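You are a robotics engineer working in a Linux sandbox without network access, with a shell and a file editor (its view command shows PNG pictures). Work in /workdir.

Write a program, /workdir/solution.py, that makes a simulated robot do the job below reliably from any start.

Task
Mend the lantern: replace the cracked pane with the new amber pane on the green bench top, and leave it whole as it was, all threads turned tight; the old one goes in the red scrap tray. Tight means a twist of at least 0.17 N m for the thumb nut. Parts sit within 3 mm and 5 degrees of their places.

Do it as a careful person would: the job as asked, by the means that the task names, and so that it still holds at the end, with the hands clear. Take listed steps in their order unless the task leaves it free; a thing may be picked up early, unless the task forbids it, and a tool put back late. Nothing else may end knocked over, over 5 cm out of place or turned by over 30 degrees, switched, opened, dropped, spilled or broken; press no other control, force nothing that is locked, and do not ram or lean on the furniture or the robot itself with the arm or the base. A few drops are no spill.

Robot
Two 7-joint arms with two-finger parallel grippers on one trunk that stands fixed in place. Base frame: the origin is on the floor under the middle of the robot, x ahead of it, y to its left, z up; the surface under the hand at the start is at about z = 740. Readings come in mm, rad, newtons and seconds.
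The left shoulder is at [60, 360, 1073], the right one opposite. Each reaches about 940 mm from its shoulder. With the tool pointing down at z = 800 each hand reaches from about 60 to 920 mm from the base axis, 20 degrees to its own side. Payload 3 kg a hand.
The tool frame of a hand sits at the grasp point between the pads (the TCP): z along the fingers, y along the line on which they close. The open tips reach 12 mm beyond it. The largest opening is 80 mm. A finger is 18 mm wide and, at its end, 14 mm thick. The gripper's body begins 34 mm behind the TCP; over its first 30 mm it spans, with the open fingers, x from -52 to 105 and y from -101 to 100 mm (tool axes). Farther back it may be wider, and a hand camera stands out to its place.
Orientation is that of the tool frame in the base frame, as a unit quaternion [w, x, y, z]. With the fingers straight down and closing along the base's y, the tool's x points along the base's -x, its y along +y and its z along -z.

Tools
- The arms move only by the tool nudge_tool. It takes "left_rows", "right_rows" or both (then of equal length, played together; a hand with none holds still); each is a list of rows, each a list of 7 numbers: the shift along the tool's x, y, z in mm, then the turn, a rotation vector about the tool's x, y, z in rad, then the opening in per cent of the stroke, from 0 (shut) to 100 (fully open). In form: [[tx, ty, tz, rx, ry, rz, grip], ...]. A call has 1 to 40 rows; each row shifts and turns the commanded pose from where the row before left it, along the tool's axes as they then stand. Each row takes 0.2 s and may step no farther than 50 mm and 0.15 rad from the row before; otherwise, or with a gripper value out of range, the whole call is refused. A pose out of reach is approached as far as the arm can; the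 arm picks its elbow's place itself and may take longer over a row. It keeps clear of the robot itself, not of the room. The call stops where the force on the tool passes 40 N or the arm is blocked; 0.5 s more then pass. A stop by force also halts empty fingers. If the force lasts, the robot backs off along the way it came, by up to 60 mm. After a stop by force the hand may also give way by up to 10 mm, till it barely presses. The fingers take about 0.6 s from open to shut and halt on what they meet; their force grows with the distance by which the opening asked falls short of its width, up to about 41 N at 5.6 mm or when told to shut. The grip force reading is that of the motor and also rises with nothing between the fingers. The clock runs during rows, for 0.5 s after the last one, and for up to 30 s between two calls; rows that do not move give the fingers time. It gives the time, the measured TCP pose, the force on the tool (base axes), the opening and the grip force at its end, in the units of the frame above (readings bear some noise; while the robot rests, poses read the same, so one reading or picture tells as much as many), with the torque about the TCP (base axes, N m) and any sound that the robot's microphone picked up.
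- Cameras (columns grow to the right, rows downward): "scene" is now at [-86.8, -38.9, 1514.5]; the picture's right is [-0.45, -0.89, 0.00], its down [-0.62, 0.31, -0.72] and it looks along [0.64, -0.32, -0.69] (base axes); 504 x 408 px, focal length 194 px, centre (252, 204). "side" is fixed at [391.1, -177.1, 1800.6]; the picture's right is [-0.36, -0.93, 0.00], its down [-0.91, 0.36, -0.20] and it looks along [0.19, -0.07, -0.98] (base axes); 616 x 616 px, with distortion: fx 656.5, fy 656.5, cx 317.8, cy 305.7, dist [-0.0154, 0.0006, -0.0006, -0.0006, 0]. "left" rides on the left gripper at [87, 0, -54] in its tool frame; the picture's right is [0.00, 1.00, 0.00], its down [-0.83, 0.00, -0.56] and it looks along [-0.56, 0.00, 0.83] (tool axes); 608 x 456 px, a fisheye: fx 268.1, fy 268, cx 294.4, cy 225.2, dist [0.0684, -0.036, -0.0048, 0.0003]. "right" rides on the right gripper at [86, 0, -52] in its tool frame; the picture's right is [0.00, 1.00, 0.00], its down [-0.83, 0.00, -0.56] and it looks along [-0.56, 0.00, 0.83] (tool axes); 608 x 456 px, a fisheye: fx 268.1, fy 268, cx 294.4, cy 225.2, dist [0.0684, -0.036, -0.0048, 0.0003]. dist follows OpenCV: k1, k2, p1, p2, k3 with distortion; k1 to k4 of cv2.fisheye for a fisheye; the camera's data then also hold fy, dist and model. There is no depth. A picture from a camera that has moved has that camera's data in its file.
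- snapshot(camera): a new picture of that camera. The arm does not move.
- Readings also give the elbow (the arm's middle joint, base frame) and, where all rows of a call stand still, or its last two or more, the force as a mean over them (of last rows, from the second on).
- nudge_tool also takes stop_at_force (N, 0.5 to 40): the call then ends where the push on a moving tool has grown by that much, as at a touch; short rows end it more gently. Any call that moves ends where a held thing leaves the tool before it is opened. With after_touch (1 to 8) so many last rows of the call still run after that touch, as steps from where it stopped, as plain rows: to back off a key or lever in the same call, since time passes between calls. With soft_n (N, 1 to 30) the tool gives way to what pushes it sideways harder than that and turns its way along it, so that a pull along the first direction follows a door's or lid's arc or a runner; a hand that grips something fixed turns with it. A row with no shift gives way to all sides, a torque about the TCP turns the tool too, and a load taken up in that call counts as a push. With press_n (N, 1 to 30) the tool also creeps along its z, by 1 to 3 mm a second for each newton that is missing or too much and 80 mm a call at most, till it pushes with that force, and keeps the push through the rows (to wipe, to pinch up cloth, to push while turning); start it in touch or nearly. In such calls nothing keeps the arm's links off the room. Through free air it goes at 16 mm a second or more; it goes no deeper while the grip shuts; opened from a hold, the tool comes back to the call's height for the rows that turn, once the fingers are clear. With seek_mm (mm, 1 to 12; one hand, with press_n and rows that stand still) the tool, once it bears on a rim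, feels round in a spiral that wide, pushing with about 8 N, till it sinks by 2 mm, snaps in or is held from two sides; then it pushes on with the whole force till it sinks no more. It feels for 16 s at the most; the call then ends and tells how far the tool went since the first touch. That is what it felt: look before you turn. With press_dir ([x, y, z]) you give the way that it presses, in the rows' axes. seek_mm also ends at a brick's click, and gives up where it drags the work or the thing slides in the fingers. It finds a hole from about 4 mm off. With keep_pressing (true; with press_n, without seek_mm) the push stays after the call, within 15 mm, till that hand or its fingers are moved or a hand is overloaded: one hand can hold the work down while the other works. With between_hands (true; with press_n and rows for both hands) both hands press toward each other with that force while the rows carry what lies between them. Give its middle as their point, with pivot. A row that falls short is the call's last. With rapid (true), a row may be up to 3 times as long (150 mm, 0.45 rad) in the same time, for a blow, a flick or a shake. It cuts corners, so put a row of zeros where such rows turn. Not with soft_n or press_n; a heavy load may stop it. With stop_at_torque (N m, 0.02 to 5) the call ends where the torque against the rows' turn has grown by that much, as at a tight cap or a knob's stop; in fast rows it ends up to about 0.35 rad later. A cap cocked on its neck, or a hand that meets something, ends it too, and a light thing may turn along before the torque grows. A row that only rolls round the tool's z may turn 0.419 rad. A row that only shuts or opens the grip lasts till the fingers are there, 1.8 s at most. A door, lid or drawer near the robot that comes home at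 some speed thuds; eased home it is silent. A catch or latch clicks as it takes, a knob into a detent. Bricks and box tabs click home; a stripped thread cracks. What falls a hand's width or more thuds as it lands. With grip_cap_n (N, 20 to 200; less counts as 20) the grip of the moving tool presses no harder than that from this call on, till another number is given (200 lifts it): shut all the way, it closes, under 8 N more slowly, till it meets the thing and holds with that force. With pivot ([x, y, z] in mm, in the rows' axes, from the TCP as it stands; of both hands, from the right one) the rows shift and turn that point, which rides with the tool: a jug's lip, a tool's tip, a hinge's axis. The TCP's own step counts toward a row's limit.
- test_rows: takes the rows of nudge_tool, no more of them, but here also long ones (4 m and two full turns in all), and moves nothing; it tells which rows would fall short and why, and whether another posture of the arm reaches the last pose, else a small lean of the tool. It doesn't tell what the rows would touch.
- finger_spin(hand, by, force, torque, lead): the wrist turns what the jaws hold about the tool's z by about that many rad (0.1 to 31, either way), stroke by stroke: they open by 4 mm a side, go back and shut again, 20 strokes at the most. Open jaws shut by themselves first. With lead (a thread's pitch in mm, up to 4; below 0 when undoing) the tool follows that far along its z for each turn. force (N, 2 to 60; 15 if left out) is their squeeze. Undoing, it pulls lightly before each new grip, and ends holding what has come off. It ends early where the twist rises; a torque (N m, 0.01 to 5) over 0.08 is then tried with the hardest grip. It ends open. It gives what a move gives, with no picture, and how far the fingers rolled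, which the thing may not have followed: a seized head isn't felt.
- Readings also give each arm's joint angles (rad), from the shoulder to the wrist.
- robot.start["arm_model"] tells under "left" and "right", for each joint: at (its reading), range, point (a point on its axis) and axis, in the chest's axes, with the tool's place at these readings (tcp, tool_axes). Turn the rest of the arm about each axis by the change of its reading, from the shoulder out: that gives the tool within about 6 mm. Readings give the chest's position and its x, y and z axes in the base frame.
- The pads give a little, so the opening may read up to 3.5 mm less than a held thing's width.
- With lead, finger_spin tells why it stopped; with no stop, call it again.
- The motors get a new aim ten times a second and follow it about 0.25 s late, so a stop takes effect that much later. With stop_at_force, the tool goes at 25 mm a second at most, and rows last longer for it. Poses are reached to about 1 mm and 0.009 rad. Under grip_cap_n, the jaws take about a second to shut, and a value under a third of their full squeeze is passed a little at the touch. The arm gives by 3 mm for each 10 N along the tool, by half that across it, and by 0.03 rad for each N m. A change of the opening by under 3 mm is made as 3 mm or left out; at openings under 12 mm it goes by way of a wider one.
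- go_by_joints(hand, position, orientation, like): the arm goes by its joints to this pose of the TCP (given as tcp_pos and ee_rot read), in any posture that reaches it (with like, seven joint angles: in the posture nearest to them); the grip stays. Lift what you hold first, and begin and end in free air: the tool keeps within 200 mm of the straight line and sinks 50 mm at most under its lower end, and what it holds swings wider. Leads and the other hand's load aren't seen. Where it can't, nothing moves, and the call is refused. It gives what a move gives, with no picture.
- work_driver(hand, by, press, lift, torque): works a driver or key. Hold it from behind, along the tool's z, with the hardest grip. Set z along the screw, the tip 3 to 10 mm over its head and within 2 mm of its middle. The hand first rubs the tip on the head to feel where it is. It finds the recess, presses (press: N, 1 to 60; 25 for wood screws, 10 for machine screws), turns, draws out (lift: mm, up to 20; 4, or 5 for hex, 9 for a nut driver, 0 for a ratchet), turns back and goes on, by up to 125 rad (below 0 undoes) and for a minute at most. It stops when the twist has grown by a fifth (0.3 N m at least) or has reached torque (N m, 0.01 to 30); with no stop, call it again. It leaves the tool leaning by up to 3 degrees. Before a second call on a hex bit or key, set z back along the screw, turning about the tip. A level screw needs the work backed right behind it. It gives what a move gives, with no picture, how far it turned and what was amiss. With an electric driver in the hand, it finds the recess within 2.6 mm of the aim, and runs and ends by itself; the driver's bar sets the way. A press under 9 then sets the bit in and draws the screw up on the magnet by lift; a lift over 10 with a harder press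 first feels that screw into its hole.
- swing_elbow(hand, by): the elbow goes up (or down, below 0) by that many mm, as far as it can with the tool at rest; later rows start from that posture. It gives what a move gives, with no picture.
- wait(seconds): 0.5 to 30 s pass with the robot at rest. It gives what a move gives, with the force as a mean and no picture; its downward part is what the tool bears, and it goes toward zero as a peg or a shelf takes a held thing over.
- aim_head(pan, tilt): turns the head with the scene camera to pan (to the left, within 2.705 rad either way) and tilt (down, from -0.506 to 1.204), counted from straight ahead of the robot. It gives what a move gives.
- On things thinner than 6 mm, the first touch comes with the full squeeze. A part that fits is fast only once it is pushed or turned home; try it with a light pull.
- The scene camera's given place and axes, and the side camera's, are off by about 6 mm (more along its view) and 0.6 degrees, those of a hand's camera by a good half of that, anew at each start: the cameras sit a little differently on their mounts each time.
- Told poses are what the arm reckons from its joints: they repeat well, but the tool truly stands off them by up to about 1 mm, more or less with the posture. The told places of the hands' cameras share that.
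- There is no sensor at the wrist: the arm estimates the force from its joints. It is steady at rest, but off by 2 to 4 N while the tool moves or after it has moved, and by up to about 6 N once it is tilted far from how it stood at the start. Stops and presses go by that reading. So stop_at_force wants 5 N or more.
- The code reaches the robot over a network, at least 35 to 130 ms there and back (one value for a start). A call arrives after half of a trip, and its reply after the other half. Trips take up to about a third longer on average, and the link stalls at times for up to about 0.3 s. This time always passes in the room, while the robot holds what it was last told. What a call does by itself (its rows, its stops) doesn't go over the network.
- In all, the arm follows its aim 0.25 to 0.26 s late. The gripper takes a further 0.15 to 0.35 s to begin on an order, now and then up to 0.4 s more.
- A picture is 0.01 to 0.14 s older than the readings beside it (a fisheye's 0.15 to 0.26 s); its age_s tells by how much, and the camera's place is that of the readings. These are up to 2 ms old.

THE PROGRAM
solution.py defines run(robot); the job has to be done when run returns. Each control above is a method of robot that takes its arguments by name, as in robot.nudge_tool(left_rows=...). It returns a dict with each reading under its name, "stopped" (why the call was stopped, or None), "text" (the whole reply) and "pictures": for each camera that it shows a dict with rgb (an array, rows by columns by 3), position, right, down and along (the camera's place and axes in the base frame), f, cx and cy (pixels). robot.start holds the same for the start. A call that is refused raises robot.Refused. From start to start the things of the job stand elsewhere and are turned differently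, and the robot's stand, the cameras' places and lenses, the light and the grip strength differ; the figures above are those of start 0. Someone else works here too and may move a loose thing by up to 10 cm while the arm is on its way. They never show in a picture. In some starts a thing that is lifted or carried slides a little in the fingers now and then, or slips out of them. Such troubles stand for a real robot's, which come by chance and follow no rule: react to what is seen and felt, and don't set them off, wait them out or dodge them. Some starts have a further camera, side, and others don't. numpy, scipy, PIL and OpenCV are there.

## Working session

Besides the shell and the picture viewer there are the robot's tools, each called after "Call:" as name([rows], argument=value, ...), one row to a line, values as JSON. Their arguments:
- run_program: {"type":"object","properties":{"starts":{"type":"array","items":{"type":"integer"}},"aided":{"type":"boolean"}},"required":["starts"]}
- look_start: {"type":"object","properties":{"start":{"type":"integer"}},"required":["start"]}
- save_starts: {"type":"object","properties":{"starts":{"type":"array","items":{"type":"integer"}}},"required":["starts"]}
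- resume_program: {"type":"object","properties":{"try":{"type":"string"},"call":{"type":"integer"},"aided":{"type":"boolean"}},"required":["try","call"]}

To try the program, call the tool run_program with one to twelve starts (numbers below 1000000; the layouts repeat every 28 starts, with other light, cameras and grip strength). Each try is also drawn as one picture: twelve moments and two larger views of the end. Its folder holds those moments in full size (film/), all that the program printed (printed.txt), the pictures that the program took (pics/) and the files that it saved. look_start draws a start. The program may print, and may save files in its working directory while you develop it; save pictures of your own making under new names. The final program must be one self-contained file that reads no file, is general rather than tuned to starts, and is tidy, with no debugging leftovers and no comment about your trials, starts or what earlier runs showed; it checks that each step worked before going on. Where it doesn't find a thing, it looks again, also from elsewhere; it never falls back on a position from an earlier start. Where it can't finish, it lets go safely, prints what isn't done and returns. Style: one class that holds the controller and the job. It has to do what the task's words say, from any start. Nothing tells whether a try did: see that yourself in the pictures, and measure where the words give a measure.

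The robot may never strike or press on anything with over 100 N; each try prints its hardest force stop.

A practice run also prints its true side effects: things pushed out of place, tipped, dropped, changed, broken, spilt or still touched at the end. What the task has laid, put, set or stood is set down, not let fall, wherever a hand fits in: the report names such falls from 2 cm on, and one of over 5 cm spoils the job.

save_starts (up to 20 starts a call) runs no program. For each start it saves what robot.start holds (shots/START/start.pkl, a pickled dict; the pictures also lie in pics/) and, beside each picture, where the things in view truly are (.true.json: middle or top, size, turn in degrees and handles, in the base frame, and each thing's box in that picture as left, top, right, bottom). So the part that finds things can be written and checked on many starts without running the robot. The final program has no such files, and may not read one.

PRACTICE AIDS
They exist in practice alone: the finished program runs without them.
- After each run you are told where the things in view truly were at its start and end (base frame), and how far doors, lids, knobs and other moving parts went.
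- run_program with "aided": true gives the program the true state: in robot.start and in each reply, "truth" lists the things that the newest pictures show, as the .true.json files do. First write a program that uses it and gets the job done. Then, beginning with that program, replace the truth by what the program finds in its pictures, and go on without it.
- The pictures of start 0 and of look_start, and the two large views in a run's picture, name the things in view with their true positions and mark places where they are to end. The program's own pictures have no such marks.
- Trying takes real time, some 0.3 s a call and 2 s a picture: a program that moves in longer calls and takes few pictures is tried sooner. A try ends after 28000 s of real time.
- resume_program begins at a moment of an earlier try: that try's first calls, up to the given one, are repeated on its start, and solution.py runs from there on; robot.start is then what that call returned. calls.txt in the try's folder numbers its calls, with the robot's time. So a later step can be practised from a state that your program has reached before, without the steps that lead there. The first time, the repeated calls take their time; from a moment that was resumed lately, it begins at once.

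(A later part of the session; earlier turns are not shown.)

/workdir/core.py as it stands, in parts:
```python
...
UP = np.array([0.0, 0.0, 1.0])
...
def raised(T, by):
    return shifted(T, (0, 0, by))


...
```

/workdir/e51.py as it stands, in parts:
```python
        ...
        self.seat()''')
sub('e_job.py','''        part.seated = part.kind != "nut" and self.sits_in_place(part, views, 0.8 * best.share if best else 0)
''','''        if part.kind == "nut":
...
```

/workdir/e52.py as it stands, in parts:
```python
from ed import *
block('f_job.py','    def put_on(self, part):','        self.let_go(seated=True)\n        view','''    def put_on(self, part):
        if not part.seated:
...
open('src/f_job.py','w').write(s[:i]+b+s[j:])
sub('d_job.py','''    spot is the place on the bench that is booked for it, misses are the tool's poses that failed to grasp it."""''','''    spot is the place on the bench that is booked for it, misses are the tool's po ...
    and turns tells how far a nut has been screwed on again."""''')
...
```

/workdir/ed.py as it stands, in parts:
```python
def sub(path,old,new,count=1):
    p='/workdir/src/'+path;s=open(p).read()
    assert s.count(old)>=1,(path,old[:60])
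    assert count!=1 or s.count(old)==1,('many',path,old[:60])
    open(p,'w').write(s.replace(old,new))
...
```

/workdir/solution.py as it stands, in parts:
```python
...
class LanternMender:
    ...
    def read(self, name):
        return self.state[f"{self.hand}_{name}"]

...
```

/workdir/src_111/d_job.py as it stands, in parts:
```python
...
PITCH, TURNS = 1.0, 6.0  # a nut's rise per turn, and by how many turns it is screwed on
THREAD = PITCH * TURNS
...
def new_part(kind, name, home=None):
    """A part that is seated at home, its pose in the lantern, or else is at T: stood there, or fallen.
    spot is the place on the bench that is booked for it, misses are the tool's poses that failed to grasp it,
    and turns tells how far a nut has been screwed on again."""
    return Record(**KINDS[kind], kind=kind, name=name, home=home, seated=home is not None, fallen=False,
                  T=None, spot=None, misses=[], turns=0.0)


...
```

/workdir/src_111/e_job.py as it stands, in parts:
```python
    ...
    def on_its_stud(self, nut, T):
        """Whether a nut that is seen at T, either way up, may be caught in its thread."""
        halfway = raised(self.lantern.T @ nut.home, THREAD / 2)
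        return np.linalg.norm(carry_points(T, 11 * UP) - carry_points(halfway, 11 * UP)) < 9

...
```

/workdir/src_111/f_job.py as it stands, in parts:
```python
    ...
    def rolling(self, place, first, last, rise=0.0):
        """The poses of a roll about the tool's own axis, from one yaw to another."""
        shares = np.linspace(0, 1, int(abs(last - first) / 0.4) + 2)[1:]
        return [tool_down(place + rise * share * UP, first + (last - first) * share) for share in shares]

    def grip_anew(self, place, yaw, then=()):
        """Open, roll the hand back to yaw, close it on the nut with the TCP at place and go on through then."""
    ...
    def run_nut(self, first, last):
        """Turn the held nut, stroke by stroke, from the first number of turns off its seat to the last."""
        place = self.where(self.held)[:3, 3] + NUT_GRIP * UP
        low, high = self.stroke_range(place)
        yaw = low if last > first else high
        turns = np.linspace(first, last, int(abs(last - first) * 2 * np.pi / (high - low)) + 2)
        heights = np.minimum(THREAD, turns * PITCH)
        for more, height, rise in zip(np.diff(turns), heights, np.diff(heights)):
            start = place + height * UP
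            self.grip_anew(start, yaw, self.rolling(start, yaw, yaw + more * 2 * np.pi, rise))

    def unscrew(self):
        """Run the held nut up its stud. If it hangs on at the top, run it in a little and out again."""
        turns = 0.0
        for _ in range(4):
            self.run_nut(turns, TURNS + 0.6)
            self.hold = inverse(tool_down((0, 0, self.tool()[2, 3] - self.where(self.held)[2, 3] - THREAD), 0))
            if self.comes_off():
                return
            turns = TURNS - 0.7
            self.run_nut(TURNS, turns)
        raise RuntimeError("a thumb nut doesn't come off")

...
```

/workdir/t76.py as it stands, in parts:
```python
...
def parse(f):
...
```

View /workdir/my/v.png

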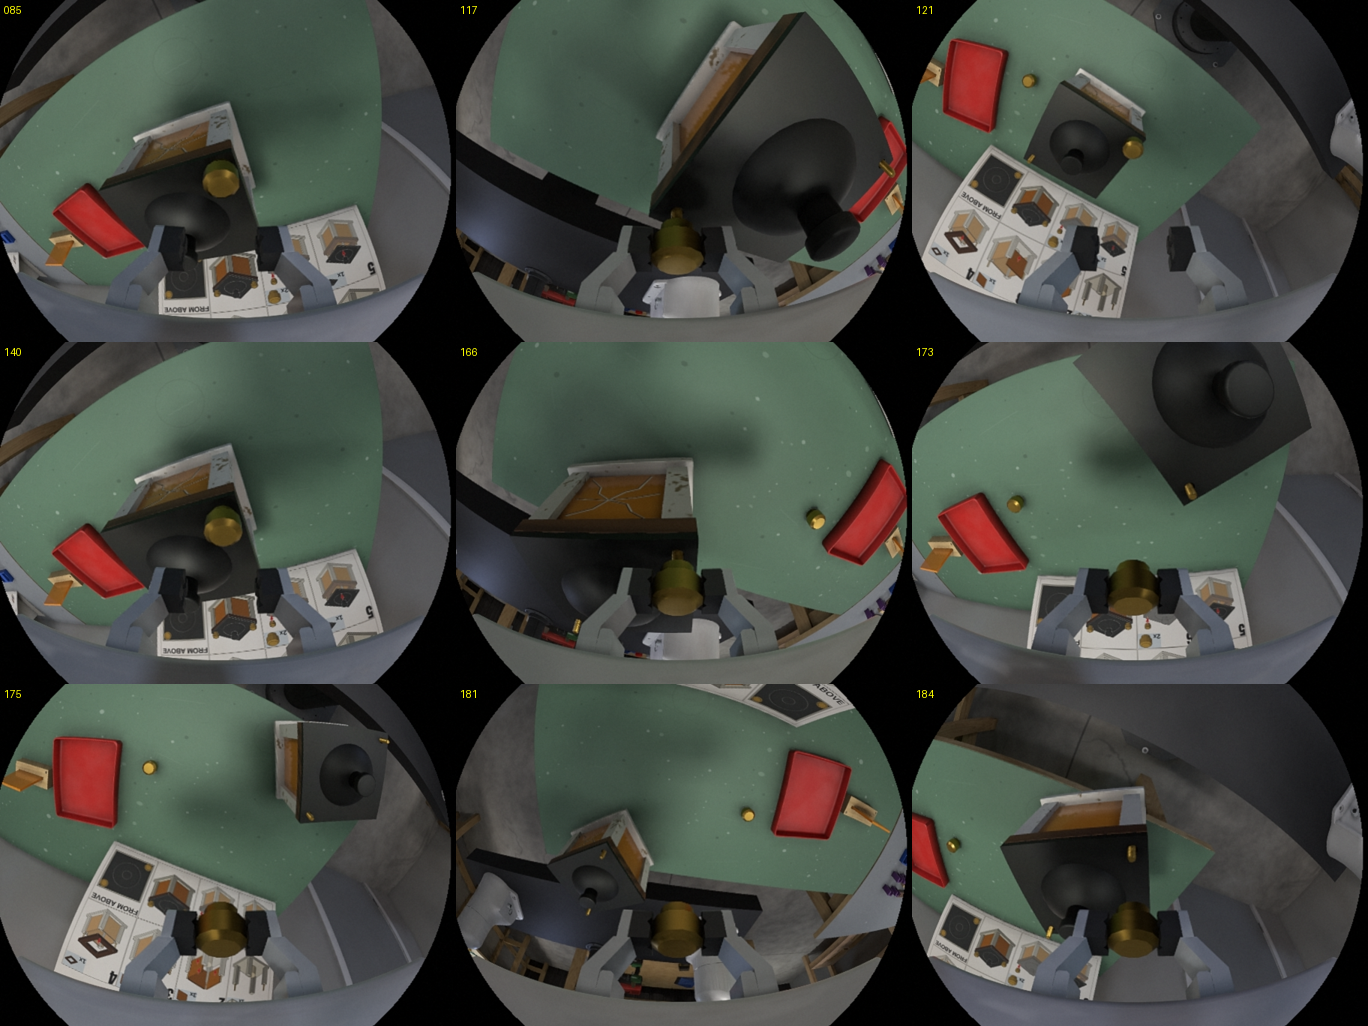

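```bash
cd /workdir && cat > e53.py <<'EOF'
from ed import *
sub('f_job.py','''        for more, height, rise in zip(np.diff(turns), heights, np.diff(heights)):
            start = place + height * UP
            self.grip_anew(start, yaw, self.rolling(start, yaw, yaw + more * 2 * np.pi, rise))
''','''        for reached, more, height, rise in zip(turns[1:], np.diff(turns), heights, np.diff(heights)):
            start = place + height * UP
            self.grip_anew(start, yaw, self.rolling(start, yaw, yaw + more * 2 * np.pi, rise))
            self.held.turns = TURNS - reached
''')
sub('f_job.py','''        turns = 0.0
        for _ in range(4):
            self.run_nut(''','''        turns = TURNS - self.held.turns
        for _ in range(4):
            self.run_nut(''')
sub('d_job.py','misses=[], turns=0.0)','misses=[], turns=TURNS)')
sub('d_job.py','and turns tells how far a nut has been screwed on again.','and turns tells how far a nut is screwed on.')
sub('e_job.py','''        """Whether a nut that is seen at T, either way up, may be caught in its thread."""
        halfway = raised(self.lantern.T @ nut.home, THREAD / 2)
        return np.linalg.norm(''','''        """Whether a nut that is seen at T, either way up, is still caught in its thread."""
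        halfway = raised(self.lantern.T @ nut.home, THREAD / 2)
        return nut.turns > 0 and np.linalg.norm(''')
EOF
python e53.py && ./build.sh && python unused.py; awk 'length>120' core.py; diff cand_111.py core.py; cp -r src src_112; cp core.py solution.py; cp core.py cand_112.py
```

```text
['__init__']
697c697
<     and turns tells how far a nut has been screwed on again."""
---
>     and turns tells how far a nut is screwed on."""
699c699
<                   T=None, spot=None, misses=[], turns=0.0)
---
>                   T=None, spot=None, misses=[], turns=TURNS)
1050c1050
<         """Whether a nut that is seen at T, either way up, may be caught in its thread."""
---
>         """Whether a nut that is seen at T, either way up, is still caught in its thread."""
1052c1052
<         return np.linalg.norm(carry_points(T, 11 * UP) - carry_points(halfway, 11 * UP)) < 9
---
>         return nut.turns > 0 and np.linalg.norm(carry_points(T, 11 * UP) - carry_points(halfway, 11 * UP)) < 9
1698c1698
<         for more, height, rise in zip(np.diff(turns), heights, np.diff(heights)):
---
>         for reached, more, height, rise in zip(turns[1:], np.diff(turns), heights, np.diff(heights)):
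1700a1701
>             self.held.turns = TURNS - reached
1704c1705
<         turns = 0.0
---
>         turns = TURNS - self.held.turns
```

Call:
run_program(starts=[1039,1025,1018,1046,1047,1048,1049,1050,1051,1052,1053,1054])

```text
start 1039: the program ran to its end; ended at 823 s after 409 calls; force stops 0; side effects: none; picture: runs/112_start1039/film.png
truly, at the start (base frame, mm): white lantern middle [443.0, -189.0, 807.0], turned -93.0 degrees; amber pane middle [446.0, -137.0, 795.0], turned -3.0 degrees; amber pane middle [441.0, -241.0, 795.0], turned -3.0 degrees; amber pane middle [520.0, -605.0, 791.0], turned -90.0 degrees; lantern frame middle [443.0, -189.0, 847.0], turned -93.0 degrees; lantern roof middle [443.0, -189.0, 878.0], turned -93.0 degrees; thumb nut middle [394.0, -135.0, 871.0], turned -93.0 degrees; thumb nut middle [493.0, -244.0, 871.0], turned -93.0 degrees; cracked pane middle [391.0, -187.0, 795.0], turned -93.0 degrees; red scrap tray top [502.0, -452.0, 744.0], turned 9.0 degrees; red scrap tray middle [502.0, -452.0, 752.0], turned 9.0 degrees; leaflet middle [696.0, -161.0, 885.0], turned -93.0 degrees; light switch rocker middle [785.0, 150.0, 1193.0], turned to 7.0 degrees (shut -7.0, open 7.0)
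truly, at the end (base frame, mm): white lantern middle [445.0, -189.0, 807.0], turned -95.0 degrees; amber pane middle [450.0, -137.0, 795.0], turned -5.0 degrees; amber pane middle [440.0, -241.0, 795.0], turned -5.0 degrees; amber pane middle [393.0, -185.0, 795.0], turned 85.0 degrees; lantern frame middle [445.0, -189.0, 847.0], turned -95.0 degrees; lantern roof middle [445.0, -189.0, 878.0], turned -95.0 degrees; thumb nut middle [398.0, -133.0, 871.0], turned -120.0 degrees; thumb nut middle [493.0, -245.0, 871.0], turned -116.0 degrees; cracked pane middle [502.0, -447.0, 746.0], turned 173.0 degrees; red scrap tray top [502.0, -447.0, 744.0], turned 8.0 degrees; red scrap tray middle [502.0, -447.0, 752.0], turned 8.0 degrees
truly, parts that move: light switch rocker turns from -7 (shut) to 7 (open) degrees: 7 at the start, 7 to 7 on the way, 7 at the end
The lantern is mended.

start 1025: the program ran to its end; ended at 886 s after 499 calls; force stops 0; side effects: none; picture: runs/112_start1025/film.png
truly, at the start (base frame, mm): white lantern middle [658.0, 233.0, 807.0], turned 29.0 degrees; amber pane middle [633.0, 278.0, 795.0], turned 29.0 degrees; amber pane middle [612.0, 208.0, 795.0], turned 119.0 degrees; amber pane middle [866.0, 81.0, 791.0], turned -45.0 degrees; lantern frame middle [658.0, 233.0, 847.0], turned 29.0 degrees; lantern roof middle [658.0, 233.0, 878.0], turned 29.0 degrees; thumb nut middle [637.0, 162.0, 871.0], turned 29.0 degrees; thumb nut middle [678.0, 303.0, 871.0], turned 29.0 degrees; cracked pane middle [683.0, 187.0, 795.0], turned 29.0 degrees; red scrap tray top [768.0, 6.0, 744.0], turned -135.0 degrees; leaflet middle [643.0, 506.0, 885.0], turned -43.0 degrees; red scrap tray middle [768.0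, 6.0, 752.0], turned -135.0 degrees
truly, at the end (base frame, mm): white lantern middle [655.0, 237.0, 807.0], turned 19.0 degrees; amber pane middle [606.0, 220.0, 795.0], turned 109.0 degrees; amber pane middle [672.0, 187.0, 795.0], turned 19.0 degrees; lantern frame middle [654.0, 237.0, 847.0], turned 19.0 degrees; lantern roof middle [654.0, 236.0, 878.0], turned 19.0 degrees; thumb nut middle [623.0, 171.0, 871.0], turned 158.0 degrees; thumb nut middle [687.0, 303.0, 871.0], turned 161.0 degrees; cracked pane middle [768.0, 4.0, 746.0], turned -45.0 degrees; red scrap tray top [768.0, 6.0, 744.0], turned -135.0 degrees; leaflet middle [643.0, 506.0, 885.0], turned -43.0 degrees
The lantern is mended.

start 1018: the program ran to its end; ended at 872 s after 518 calls; force stops 0; side effects: none; picture: runs/112_start1018/film.png
truly, at the start (base frame, mm): white lantern middle [616.0, 270.0, 807.0], turned -9.0 degrees; amber pane middle [565.0, 278.0, 795.0], turned 81.0 degrees; amber pane middle [866.0, 11.0, 791.0], turned -45.0 degrees; lantern frame middle [616.0, 270.0, 847.0], turned -9.0 degrees; lantern roof middle [616.0, 270.0, 878.0], turned -9.0 degrees; thumb nut middle [556.0, 227.0, 871.0], turned -9.0 degrees; thumb nut middle [676.0, 313.0, 871.0], turned -9.0 degrees; cracked pane middle [608.0, 219.0, 795.0], turned -9.0 degrees; red scrap tray top [772.0, -61.0, 744.0], turned 120.0 degrees; red scrap tray middle [772.0, -61.0, 752.0], turned 120.0 degrees; leaflet middle [700.0, 452.0, 885.0], turned -44.0 degrees
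truly, at the end (base frame, mm): white lantern middle [611.0, 284.0, 807.0], turned -20.0 degrees; amber pane middle [562.0, 302.0, 795.0], turned 70.0 degrees; amber pane middle [593.0, 236.0, 795.0], turned -20.0 degrees; lantern frame middle [611.0, 284.0, 847.0], turned -20.0 degrees; lantern roof middle [612.0, 284.0, 878.0], turned -20.0 degrees; thumb nut middle [545.0, 254.0, 871.0], turned 83.0 degrees; thumb nut middle [678.0, 315.0, 871.0], turned 94.0 degrees; cracked pane middle [762.0, -66.0, 746.0], turned -60.0 degrees; red scrap tray top [767.0, -63.0, 744.0], turned 120.0 degrees; light switch rocker middle [520.0, 732.0, 1193.0], turned to 7.0 degrees (shut -7.0, open 7.0)
truly, parts that move: light switch rocker turns from -7 (shut) to 7 (open) degrees: 7 at the start, 7 to 7 on the way, 7 at the end
The lantern is mended.

start 1046: the program ran to its end; ended at 957 s after 555 calls; force stops 0; side effects: none; picture: runs/112_start1046/film.png
truly, at the start (base frame, mm): white lantern middle [616.0, 270.0, 807.0], turned -9.0 degrees; amber pane middle [565.0, 278.0, 795.0], turned 81.0 degrees; amber pane middle [668.0, 262.0, 795.0], turned 81.0 degrees; amber pane middle [866.0, 11.0, 791.0], turned -45.0 degrees; lantern frame middle [616.0, 270.0, 847.0], turned -9.0 degrees; lantern roof middle [616.0, 270.0, 878.0], turned -9.0 degrees; thumb nut middle [556.0, 227.0, 871.0], turned -9.0 degrees; thumb nut middle [676.0, 313.0, 871.0], turned -9.0 degrees; cracked pane middle [608.0, 219.0, 795.0], turned -9.0 degrees; red scrap tray top [772.0, -61.0, 744.0], turned 120.0 degrees; leaflet middle [700.0, 452.0, 885.0], turned -44.0 degrees; red scrap tray middle [772.0, -61.0, 752.0], turned 120.0 degrees;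 light switch rocker middle [520.0, 732.0, 1193.0], turned to 7.0 degrees (shut -7.0, open 7.0)
truly, at the end (base frame, mm): white lantern middle [611.0, 273.0, 807.0], turned -14.0 degrees; amber pane middle [560.0, 286.0, 795.0], turned 76.0 degrees; amber pane middle [661.0, 260.0, 795.0], turned 76.0 degrees; amber pane middle [598.0, 223.0, 795.0], turned -14.0 degrees; lantern frame middle [610.0, 273.0, 847.0], turned -14.0 degrees; lantern roof middle [611.0, 273.0, 878.0], turned -14.0 degrees; thumb nut middle [548.0, 235.0, 871.0], turned 93.0 degrees; thumb nut middle [674.0, 311.0, 871.0], turned 99.0 degrees; cracked pane middle [764.0, -65.0, 746.0], turned -60.0 degrees; red scrap tray top [768.0, -63.0, 744.0], turned 120.0 degrees; light switch rocker middle [520.0, 732.0, 1193.0], turned to 7.0 degrees (shut -7.0, open 7.0)
truly, parts that move: light switch rocker turns from -7 (shut) to 7 (open) degrees: 7 at the start, 7 to 7 on the way, 7 at the end
The lantern is mended.

start 1047: the program ran to its end; ended at 767 s after 417 calls; force stops 0; side effects: none; picture: runs/112_start1047/film.png
truly, at the start (base frame, mm): white lantern middle [668.0, 91.0, 807.0], turned -89.0 degrees; amber pane middle [666.0, 143.0, 795.0], turned 1.0 degrees; amber pane middle [669.0, 39.0, 795.0], turned 1.0 degrees; amber pane middle [866.0, 11.0, 791.0], turned -45.0 degrees; lantern frame middle [668.0, 91.0, 847.0], turned -89.0 degrees; lantern roof middle [668.0, 91.0, 878.0], turned -89.0 degrees; thumb nut middle [614.0, 142.0, 871.0], turned -89.0 degrees; thumb nut middle [721.0, 40.0, 871.0], turned -89.0 degrees; cracked pane middle [615.0, 90.0, 795.0], turned -89.0 degrees; red scrap tray top [778.0, -99.0, 744.0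], turned -45.0 degrees; red scrap tray middle [778.0, -99.0, 752.0], turned -45.0 degrees; leaflet middle [697.0, 407.0, 885.0], turned -52.0 degrees
truly, at the end (base frame, mm): white lantern middle [666.0, 93.0, 807.0], turned -90.0 degrees; amber pane middle [666.0, 144.0, 795.0], turned 0.0 degrees; amber pane middle [666.0, 40.0, 795.0], turned 0.0 degrees; amber pane middle [615.0, 93.0, 795.0], turned -90.0 degrees; lantern frame middle [666.0, 93.0, 847.0], turned -90.0 degrees; lantern roof middle [666.0, 92.0, 878.0], turned -90.0 degrees; thumb nut middle [614.0, 145.0, 871.0], turned 9.0 degrees; thumb nut middle [718.0, 41.0, 871.0], turned -4.0 degrees; cracked pane middle [785.0, -98.0, 746.0], turned -75.0 degrees; red scrap tray top [778.0, -99.0, 744.0], turned -45.0 degrees; leaflet middle [697.0, 407.0, 885.0], turned -52.0 degrees
The lantern is mended.

start 1048: the program ran to its end; ended at 801 s after 451 calls; force stops 0; side effects: none; picture: runs/112_start1048/film.png
truly, at the start (base frame, mm): white lantern middle [594.0, 235.0, 807.0], turned -45.0 degrees; amber pane middle [557.0, 272.0, 795.0], turned 45.0 degrees; amber pane middle [866.0, 81.0, 791.0], turned -45.0 degrees; lantern frame middle [594.0, 235.0, 847.0], turned -45.0 degrees; lantern roof middle [594.0, 235.0, 878.0], turned -45.0 degrees; thumb nut middle [520.0, 235.0, 871.0], turned -45.0 degrees; thumb nut middle [667.0, 235.0, 871.0], turned -45.0 degrees; cracked pane middle [557.0, 198.0, 795.0], turned -45.0 degrees; red scrap tray top [733.0, 30.0, 744.0], turned -41.0 degrees; leaflet middle [679.0, 485.0, 885.0], turned -59.0 degrees
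truly, at the end (base frame, mm): white lantern middle [594.0, 242.0, 807.0], turned -51.0 degrees; amber pane middle [626.0, 202.0, 795.0], turned 39.0 degrees; amber pane middle [553.0, 210.0, 795.0], turned -51.0 degrees; lantern frame middle [594.0, 243.0, 847.0], turned -51.0 degrees; lantern roof middle [594.0, 243.0, 878.0], turned -51.0 degrees; thumb nut middle [521.0, 250.0, 871.0], turned 25.0 degrees; thumb nut middle [667.0, 234.0, 871.0], turned 30.0 degrees; cracked pane middle [728.0, 22.0, 746.0], turned -26.0 degrees; red scrap tray top [730.0, 25.0, 744.0], turned -41.0 degrees; leaflet middle [679.0, 485.0, 885.0], turned -59.0 degrees
The lantern is mended.

start 1049: the program ran to its end; ended at 760 s after 423 calls; force stops 0; side effects: none; picture: runs/112_start1049/film.png
truly, at the start (base frame, mm): white lantern middle [635.0, 135.0, 807.0], turned -54.0 degrees; amber pane middle [605.0, 177.0, 795.0], turned 36.0 degrees; amber pane middle [666.0, 93.0, 795.0], turned 36.0 degrees; amber pane middle [866.0, -60.0, 791.0], turned -45.0 degrees; lantern frame middle [635.0, 135.0, 847.0], turned -54.0 degrees; lantern roof middle [635.0, 135.0, 878.0], turned -54.0 degrees; thumb nut middle [563.0, 146.0, 871.0], turned -54.0 degrees; thumb nut middle [708.0, 123.0, 871.0], turned -54.0 degrees; cracked pane middle [593.0, 104.0, 795.0], turned -54.0 degrees; red scrap tray top [778.0, -170.0, 744.0], turned -45.0 degrees; leaflet middle [666.0, 402.0, 885.0], turned -40.0 degrees; light switch rocker middle [520.0, 662.0, 1193.0], turned to 7.0 degrees (shut -7.0, open 7.0); red scrap tray middle [778.0, -170.0, 752.0], turned -45.0 degrees
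truly, at the end (base frame, mm): white lantern middle [636.0, 137.0, 807.0], turned -56.0 degrees; amber pane middle [607.0, 180.0, 795.0], turned 34.0 degrees; amber pane middle [664.0, 94.0, 795.0], turned 34.0 degrees; amber pane middle [593.0, 108.0, 795.0], turned -56.0 degrees; lantern frame middle [635.0, 138.0, 847.0], turned -56.0 degrees; lantern roof middle [636.0, 138.0, 878.0], turned -56.0 degrees; thumb nut middle [564.0, 151.0, 871.0], turned 33.0 degrees; thumb nut middle [708.0, 123.0, 871.0], turned 33.0 degrees; cracked pane middle [781.0, -173.0, 746.0], turned -120.0 degrees; red scrap tray top [778.0, -170.0, 744.0], turned -45.0 degrees; leaflet middle [666.0, 402.0, 885.0], turned -40.0 degrees
truly, parts that move: light switch rocker turns from -7 (shut) to 7 (open) degrees: 7 at the start, 7 to 7 on the way, 7 at the end
The lantern is mended.

start 1050: the program ran to its end; ended at 811 s after 443 calls; force stops 0; side effects: none; picture: runs/112_start1050/film.png
truly, at the start (base frame, mm): white lantern middle [539.0, -212.0, 807.0], turned -75.0 degrees; amber pane middle [589.0, -198.0, 795.0], turned -75.0 degrees; amber pane middle [525.0, -162.0, 795.0], turned 15.0 degrees; amber pane middle [552.0, -262.0, 795.0], turned 15.0 degrees; amber pane middle [570.0, -555.0, 791.0], turned -90.0 degrees; lantern frame middle [539.0, -212.0, 847.0], turned -75.0 degrees; lantern roof middle [539.0, -212.0, 878.0], turned -75.0 degrees; thumb nut middle [475.0, -176.0, 871.0], turned -75.0 degrees; thumb nut middle [602.0, -248.0, 871.0], turned -75.0 degrees; cracked pane middle [488.0, -226.0, 795.0], turned -75.0 degrees; red scrap tray top [445.0, -496.0, 744.0], turned 168.0 degrees; red scrap tray middle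 [445.0, -496.0, 752.0], turned 168.0 degrees
truly, at the end (base frame, mm): white lantern middle [542.0, -210.0, 807.0], turned -74.0 degrees; amber pane middle [592.0, -195.0, 795.0], turned -74.0 degrees; amber pane middle [528.0, -160.0, 795.0], turned 16.0 degrees; amber pane middle [492.0, -223.0, 795.0], turned -74.0 degrees; lantern frame middle [542.0, -210.0, 847.0], turned -74.0 degrees; lantern roof middle [541.0, -209.0, 878.0], turned -74.0 degrees; thumb nut middle [478.0, -174.0, 871.0], turned -84.0 degrees; thumb nut middle [606.0, -245.0, 871.0], turned 54.0 degrees; cracked pane middle [445.0, -489.0, 746.0], turned 3.0 degrees; red scrap tray top [445.0, -496.0, 744.0], turned 168.0 degrees; red scrap tray middle [445.0, -496.0, 752.0], turned 168.0 degrees
The lantern is mended.

start 1051: the program ran to its end; ended at 1013 s after 574 calls; force stops 0; side effects: none; picture: runs/112_start1051/film.png
truly, at the start (base frame, mm): white lantern middle [593.0, -220.0, 807.0], turned -61.0 degrees; amber pane middle [568.0, -175.0, 795.0], turned 29.0 degrees; amber pane middle [570.0, -605.0, 791.0], turned -90.0 degrees; lantern frame middle [593.0, -220.0, 847.0], turned -61.0 degrees; lantern roof middle [593.0, -220.0, 878.0], turned -61.0 degrees; thumb nut middle [522.0, -200.0, 871.0], turned -61.0 degrees; thumb nut middle [664.0, -240.0, 871.0], turned -61.0 degrees; cracked pane middle [547.0, -246.0, 795.0], turned -61.0 degrees; red scrap tray top [423.0, -524.0, 744.0], turned -47.0 degrees; leaflet middle [769.0, -150.0, 885.0], turned -90.0 degrees; red scrap tray middle [423.0, -524.0, 752.0], turned -47.0 degrees
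truly, at the end (base frame, mm): white lantern middle [596.0, -216.0, 807.0], turned -62.0 degrees; amber pane middle [571.0, -170.0, 795.0], turned 28.0 degrees; amber pane middle [550.0, -240.0, 795.0], turned -62.0 degrees; lantern frame middle [596.0, -217.0, 847.0], turned -63.0 degrees; lantern roof middle [596.0, -216.0, 878.0], turned -62.0 degrees; thumb nut middle [526.0, -194.0, 871.0], turned -67.0 degrees; thumb nut middle [666.0, -238.0, 871.0], turned 96.0 degrees; cracked pane middle [416.0, -530.0, 746.0], turned -47.0 degrees; red scrap tray top [423.0, -524.0, 744.0], turned -47.0 degrees; red scrap tray middle [423.0, -524.0, 752.0], turned -47.0 degrees
The lantern is mended.

start 1052: the program ran to its end; ended at 751 s after 401 calls; force stops 0; side effects: none; picture: runs/112_start1052/film.png
truly, at the start (base frame, mm): white lantern middle [528.0, -316.0, 807.0], turned -106.0 degrees; amber pane middle [542.0, -266.0, 795.0], turned -16.0 degrees; amber pane middle [513.0, -366.0, 795.0], turned -16.0 degrees; amber pane middle [620.0, -505.0, 791.0], turned -90.0 degrees; lantern frame middle [528.0, -316.0, 847.0], turned -106.0 degrees; lantern roof middle [528.0, -316.0, 878.0], turned -106.0 degrees; thumb nut middle [493.0, -251.0, 871.0], turned -106.0 degrees; thumb nut middle [563.0, -380.0, 871.0], turned -106.0 degrees; cracked pane middle [478.0, -301.0, 795.0], turned -106.0 degrees; red scrap tray top [480.0, -520.0, 744.0], turned -90.0 degrees; red scrap tray middle [480.0, -520.0, 752.0], turned -90.0 degrees
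truly, at the end (base frame, mm): white lantern middle [519.0, -320.0, 807.0], turned -113.0 degrees; amber pane middle [539.0, -273.0, 795.0], turned -23.0 degrees; amber pane middle [499.0, -368.0, 795.0], turned -23.0 degrees; amber pane middle [471.0, -300.0, 795.0], turned 67.0 degrees; lantern frame middle [519.0, -320.0, 847.0], turned -113.0 degrees; lantern roof middle [519.0, -320.0, 878.0], turned -113.0 degrees; thumb nut middle [491.0, -252.0, 871.0], turned -145.0 degrees; thumb nut middle [546.0, -389.0, 871.0], turned -111.0 degrees; cracked pane middle [478.0, -523.0, 746.0], turned 165.0 degrees; red scrap tray top [480.0, -520.0, 744.0], turned -90.0 degrees; red scrap tray middle [480.0, -520.0, 752.0], turned -90.0 degrees
The lantern is mended.

start 1053: the program ran to its end; ended at 1018 s after 555 calls; force stops 0; side effects: none; picture: runs/112_start1053/film.png
truly, at the start (base frame, mm): white lantern middle [658.0, 233.0, 807.0], turned 29.0 degrees; amber pane middle [633.0, 278.0, 795.0], turned 29.0 degrees; amber pane middle [612.0, 208.0, 795.0], turned 119.0 degrees; amber pane middle [866.0, 81.0, 791.0], turned -45.0 degrees; lantern frame middle [658.0, 233.0, 847.0], turned 29.0 degrees; lantern roof middle [658.0, 233.0, 878.0], turned 29.0 degrees; thumb nut middle [637.0, 162.0, 871.0], turned 29.0 degrees; thumb nut middle [678.0, 303.0, 871.0], turned 29.0 degrees; cracked pane middle [683.0, 187.0, 795.0], turned 29.0 degrees; red scrap tray top [768.0, 6.0, 744.0], turned -135.0 degrees; leaflet middle [643.0, 506.0, 885.0], turned -43.0 degrees
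truly, at the end (base frame, mm): white lantern middle [660.0, 235.0, 807.0], turned 31.0 degrees; amber pane middle [616.0, 207.0, 795.0], turned 121.0 degrees; amber pane middle [687.0, 190.0, 795.0], turned 31.0 degrees; lantern frame middle [660.0, 234.0, 847.0], turned 31.0 degrees; lantern roof middle [660.0, 234.0, 878.0], turned 31.0 degrees; thumb nut middle [643.0, 163.0, 871.0], turned 72.0 degrees; thumb nut middle [678.0, 306.0, 871.0], turned 177.0 degrees; cracked pane middle [769.0, 5.0, 746.0], turned -45.0 degrees; red scrap tray top [768.0, 6.0, 744.0], turned -135.0 degrees; leaflet middle [643.0, 506.0, 885.0], turned -43.0 degrees
The lantern is mended.

start 1054: the program ran to its end; ended at 806 s after 463 calls; force stops 0; side effects: none; picture: runs/112_start1054/film.png
truly, at the start (base frame, mm): white lantern middle [634.0, 257.0, 807.0], turned -36.0 degrees; amber pane middle [592.0, 288.0, 795.0], turned 54.0 degrees; amber pane middle [902.0, -25.0, 791.0], turned -45.0 degrees; lantern frame middle [634.0, 257.0, 847.0], turned -36.0 degrees; lantern roof middle [634.0, 257.0, 878.0], turned -36.0 degrees; thumb nut middle [561.0, 246.0, 871.0], turned -36.0 degrees; thumb nut middle [707.0, 268.0, 871.0], turned -36.0 degrees; cracked pane middle [603.0, 215.0, 795.0], turned -36.0 degrees; red scrap tray top [711.0, 24.0, 744.0], turned 119.0 degrees; leaflet middle [748.0, 407.0, 885.0], turned -42.0 degrees; red scrap tray middle [711.0, 24.0, 752.0], turned 119.0 degrees
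truly, at the end (base frame, mm): white lantern middle [636.0, 253.0, 807.0], turned -39.0 degrees; amber pane middle [595.0, 286.0, 795.0], turned 51.0 degrees; amber pane middle [604.0, 212.0, 795.0], turned -39.0 degrees; lantern frame middle [635.0, 253.0, 847.0], turned -38.0 degrees; lantern roof middle [635.0, 253.0, 878.0], turned -38.0 degrees; thumb nut middle [563.0, 245.0, 871.0], turned 55.0 degrees; thumb nut middle [709.0, 261.0, 871.0], turned 142.0 degrees; cracked pane middle [707.0, 21.0, 746.0], turned -46.0 degrees; red scrap tray top [708.0, 21.0, 744.0], turned 119.0 degrees
The lantern is mended.
```

```bash
cd /workdir && cmp solution.py cand_112.py && echo same && wc -l solution.py && python -c "import ast;ast.parse(open('solution.py').read());print('ok')"
```

```text
same
1898 solution.py
ok
```

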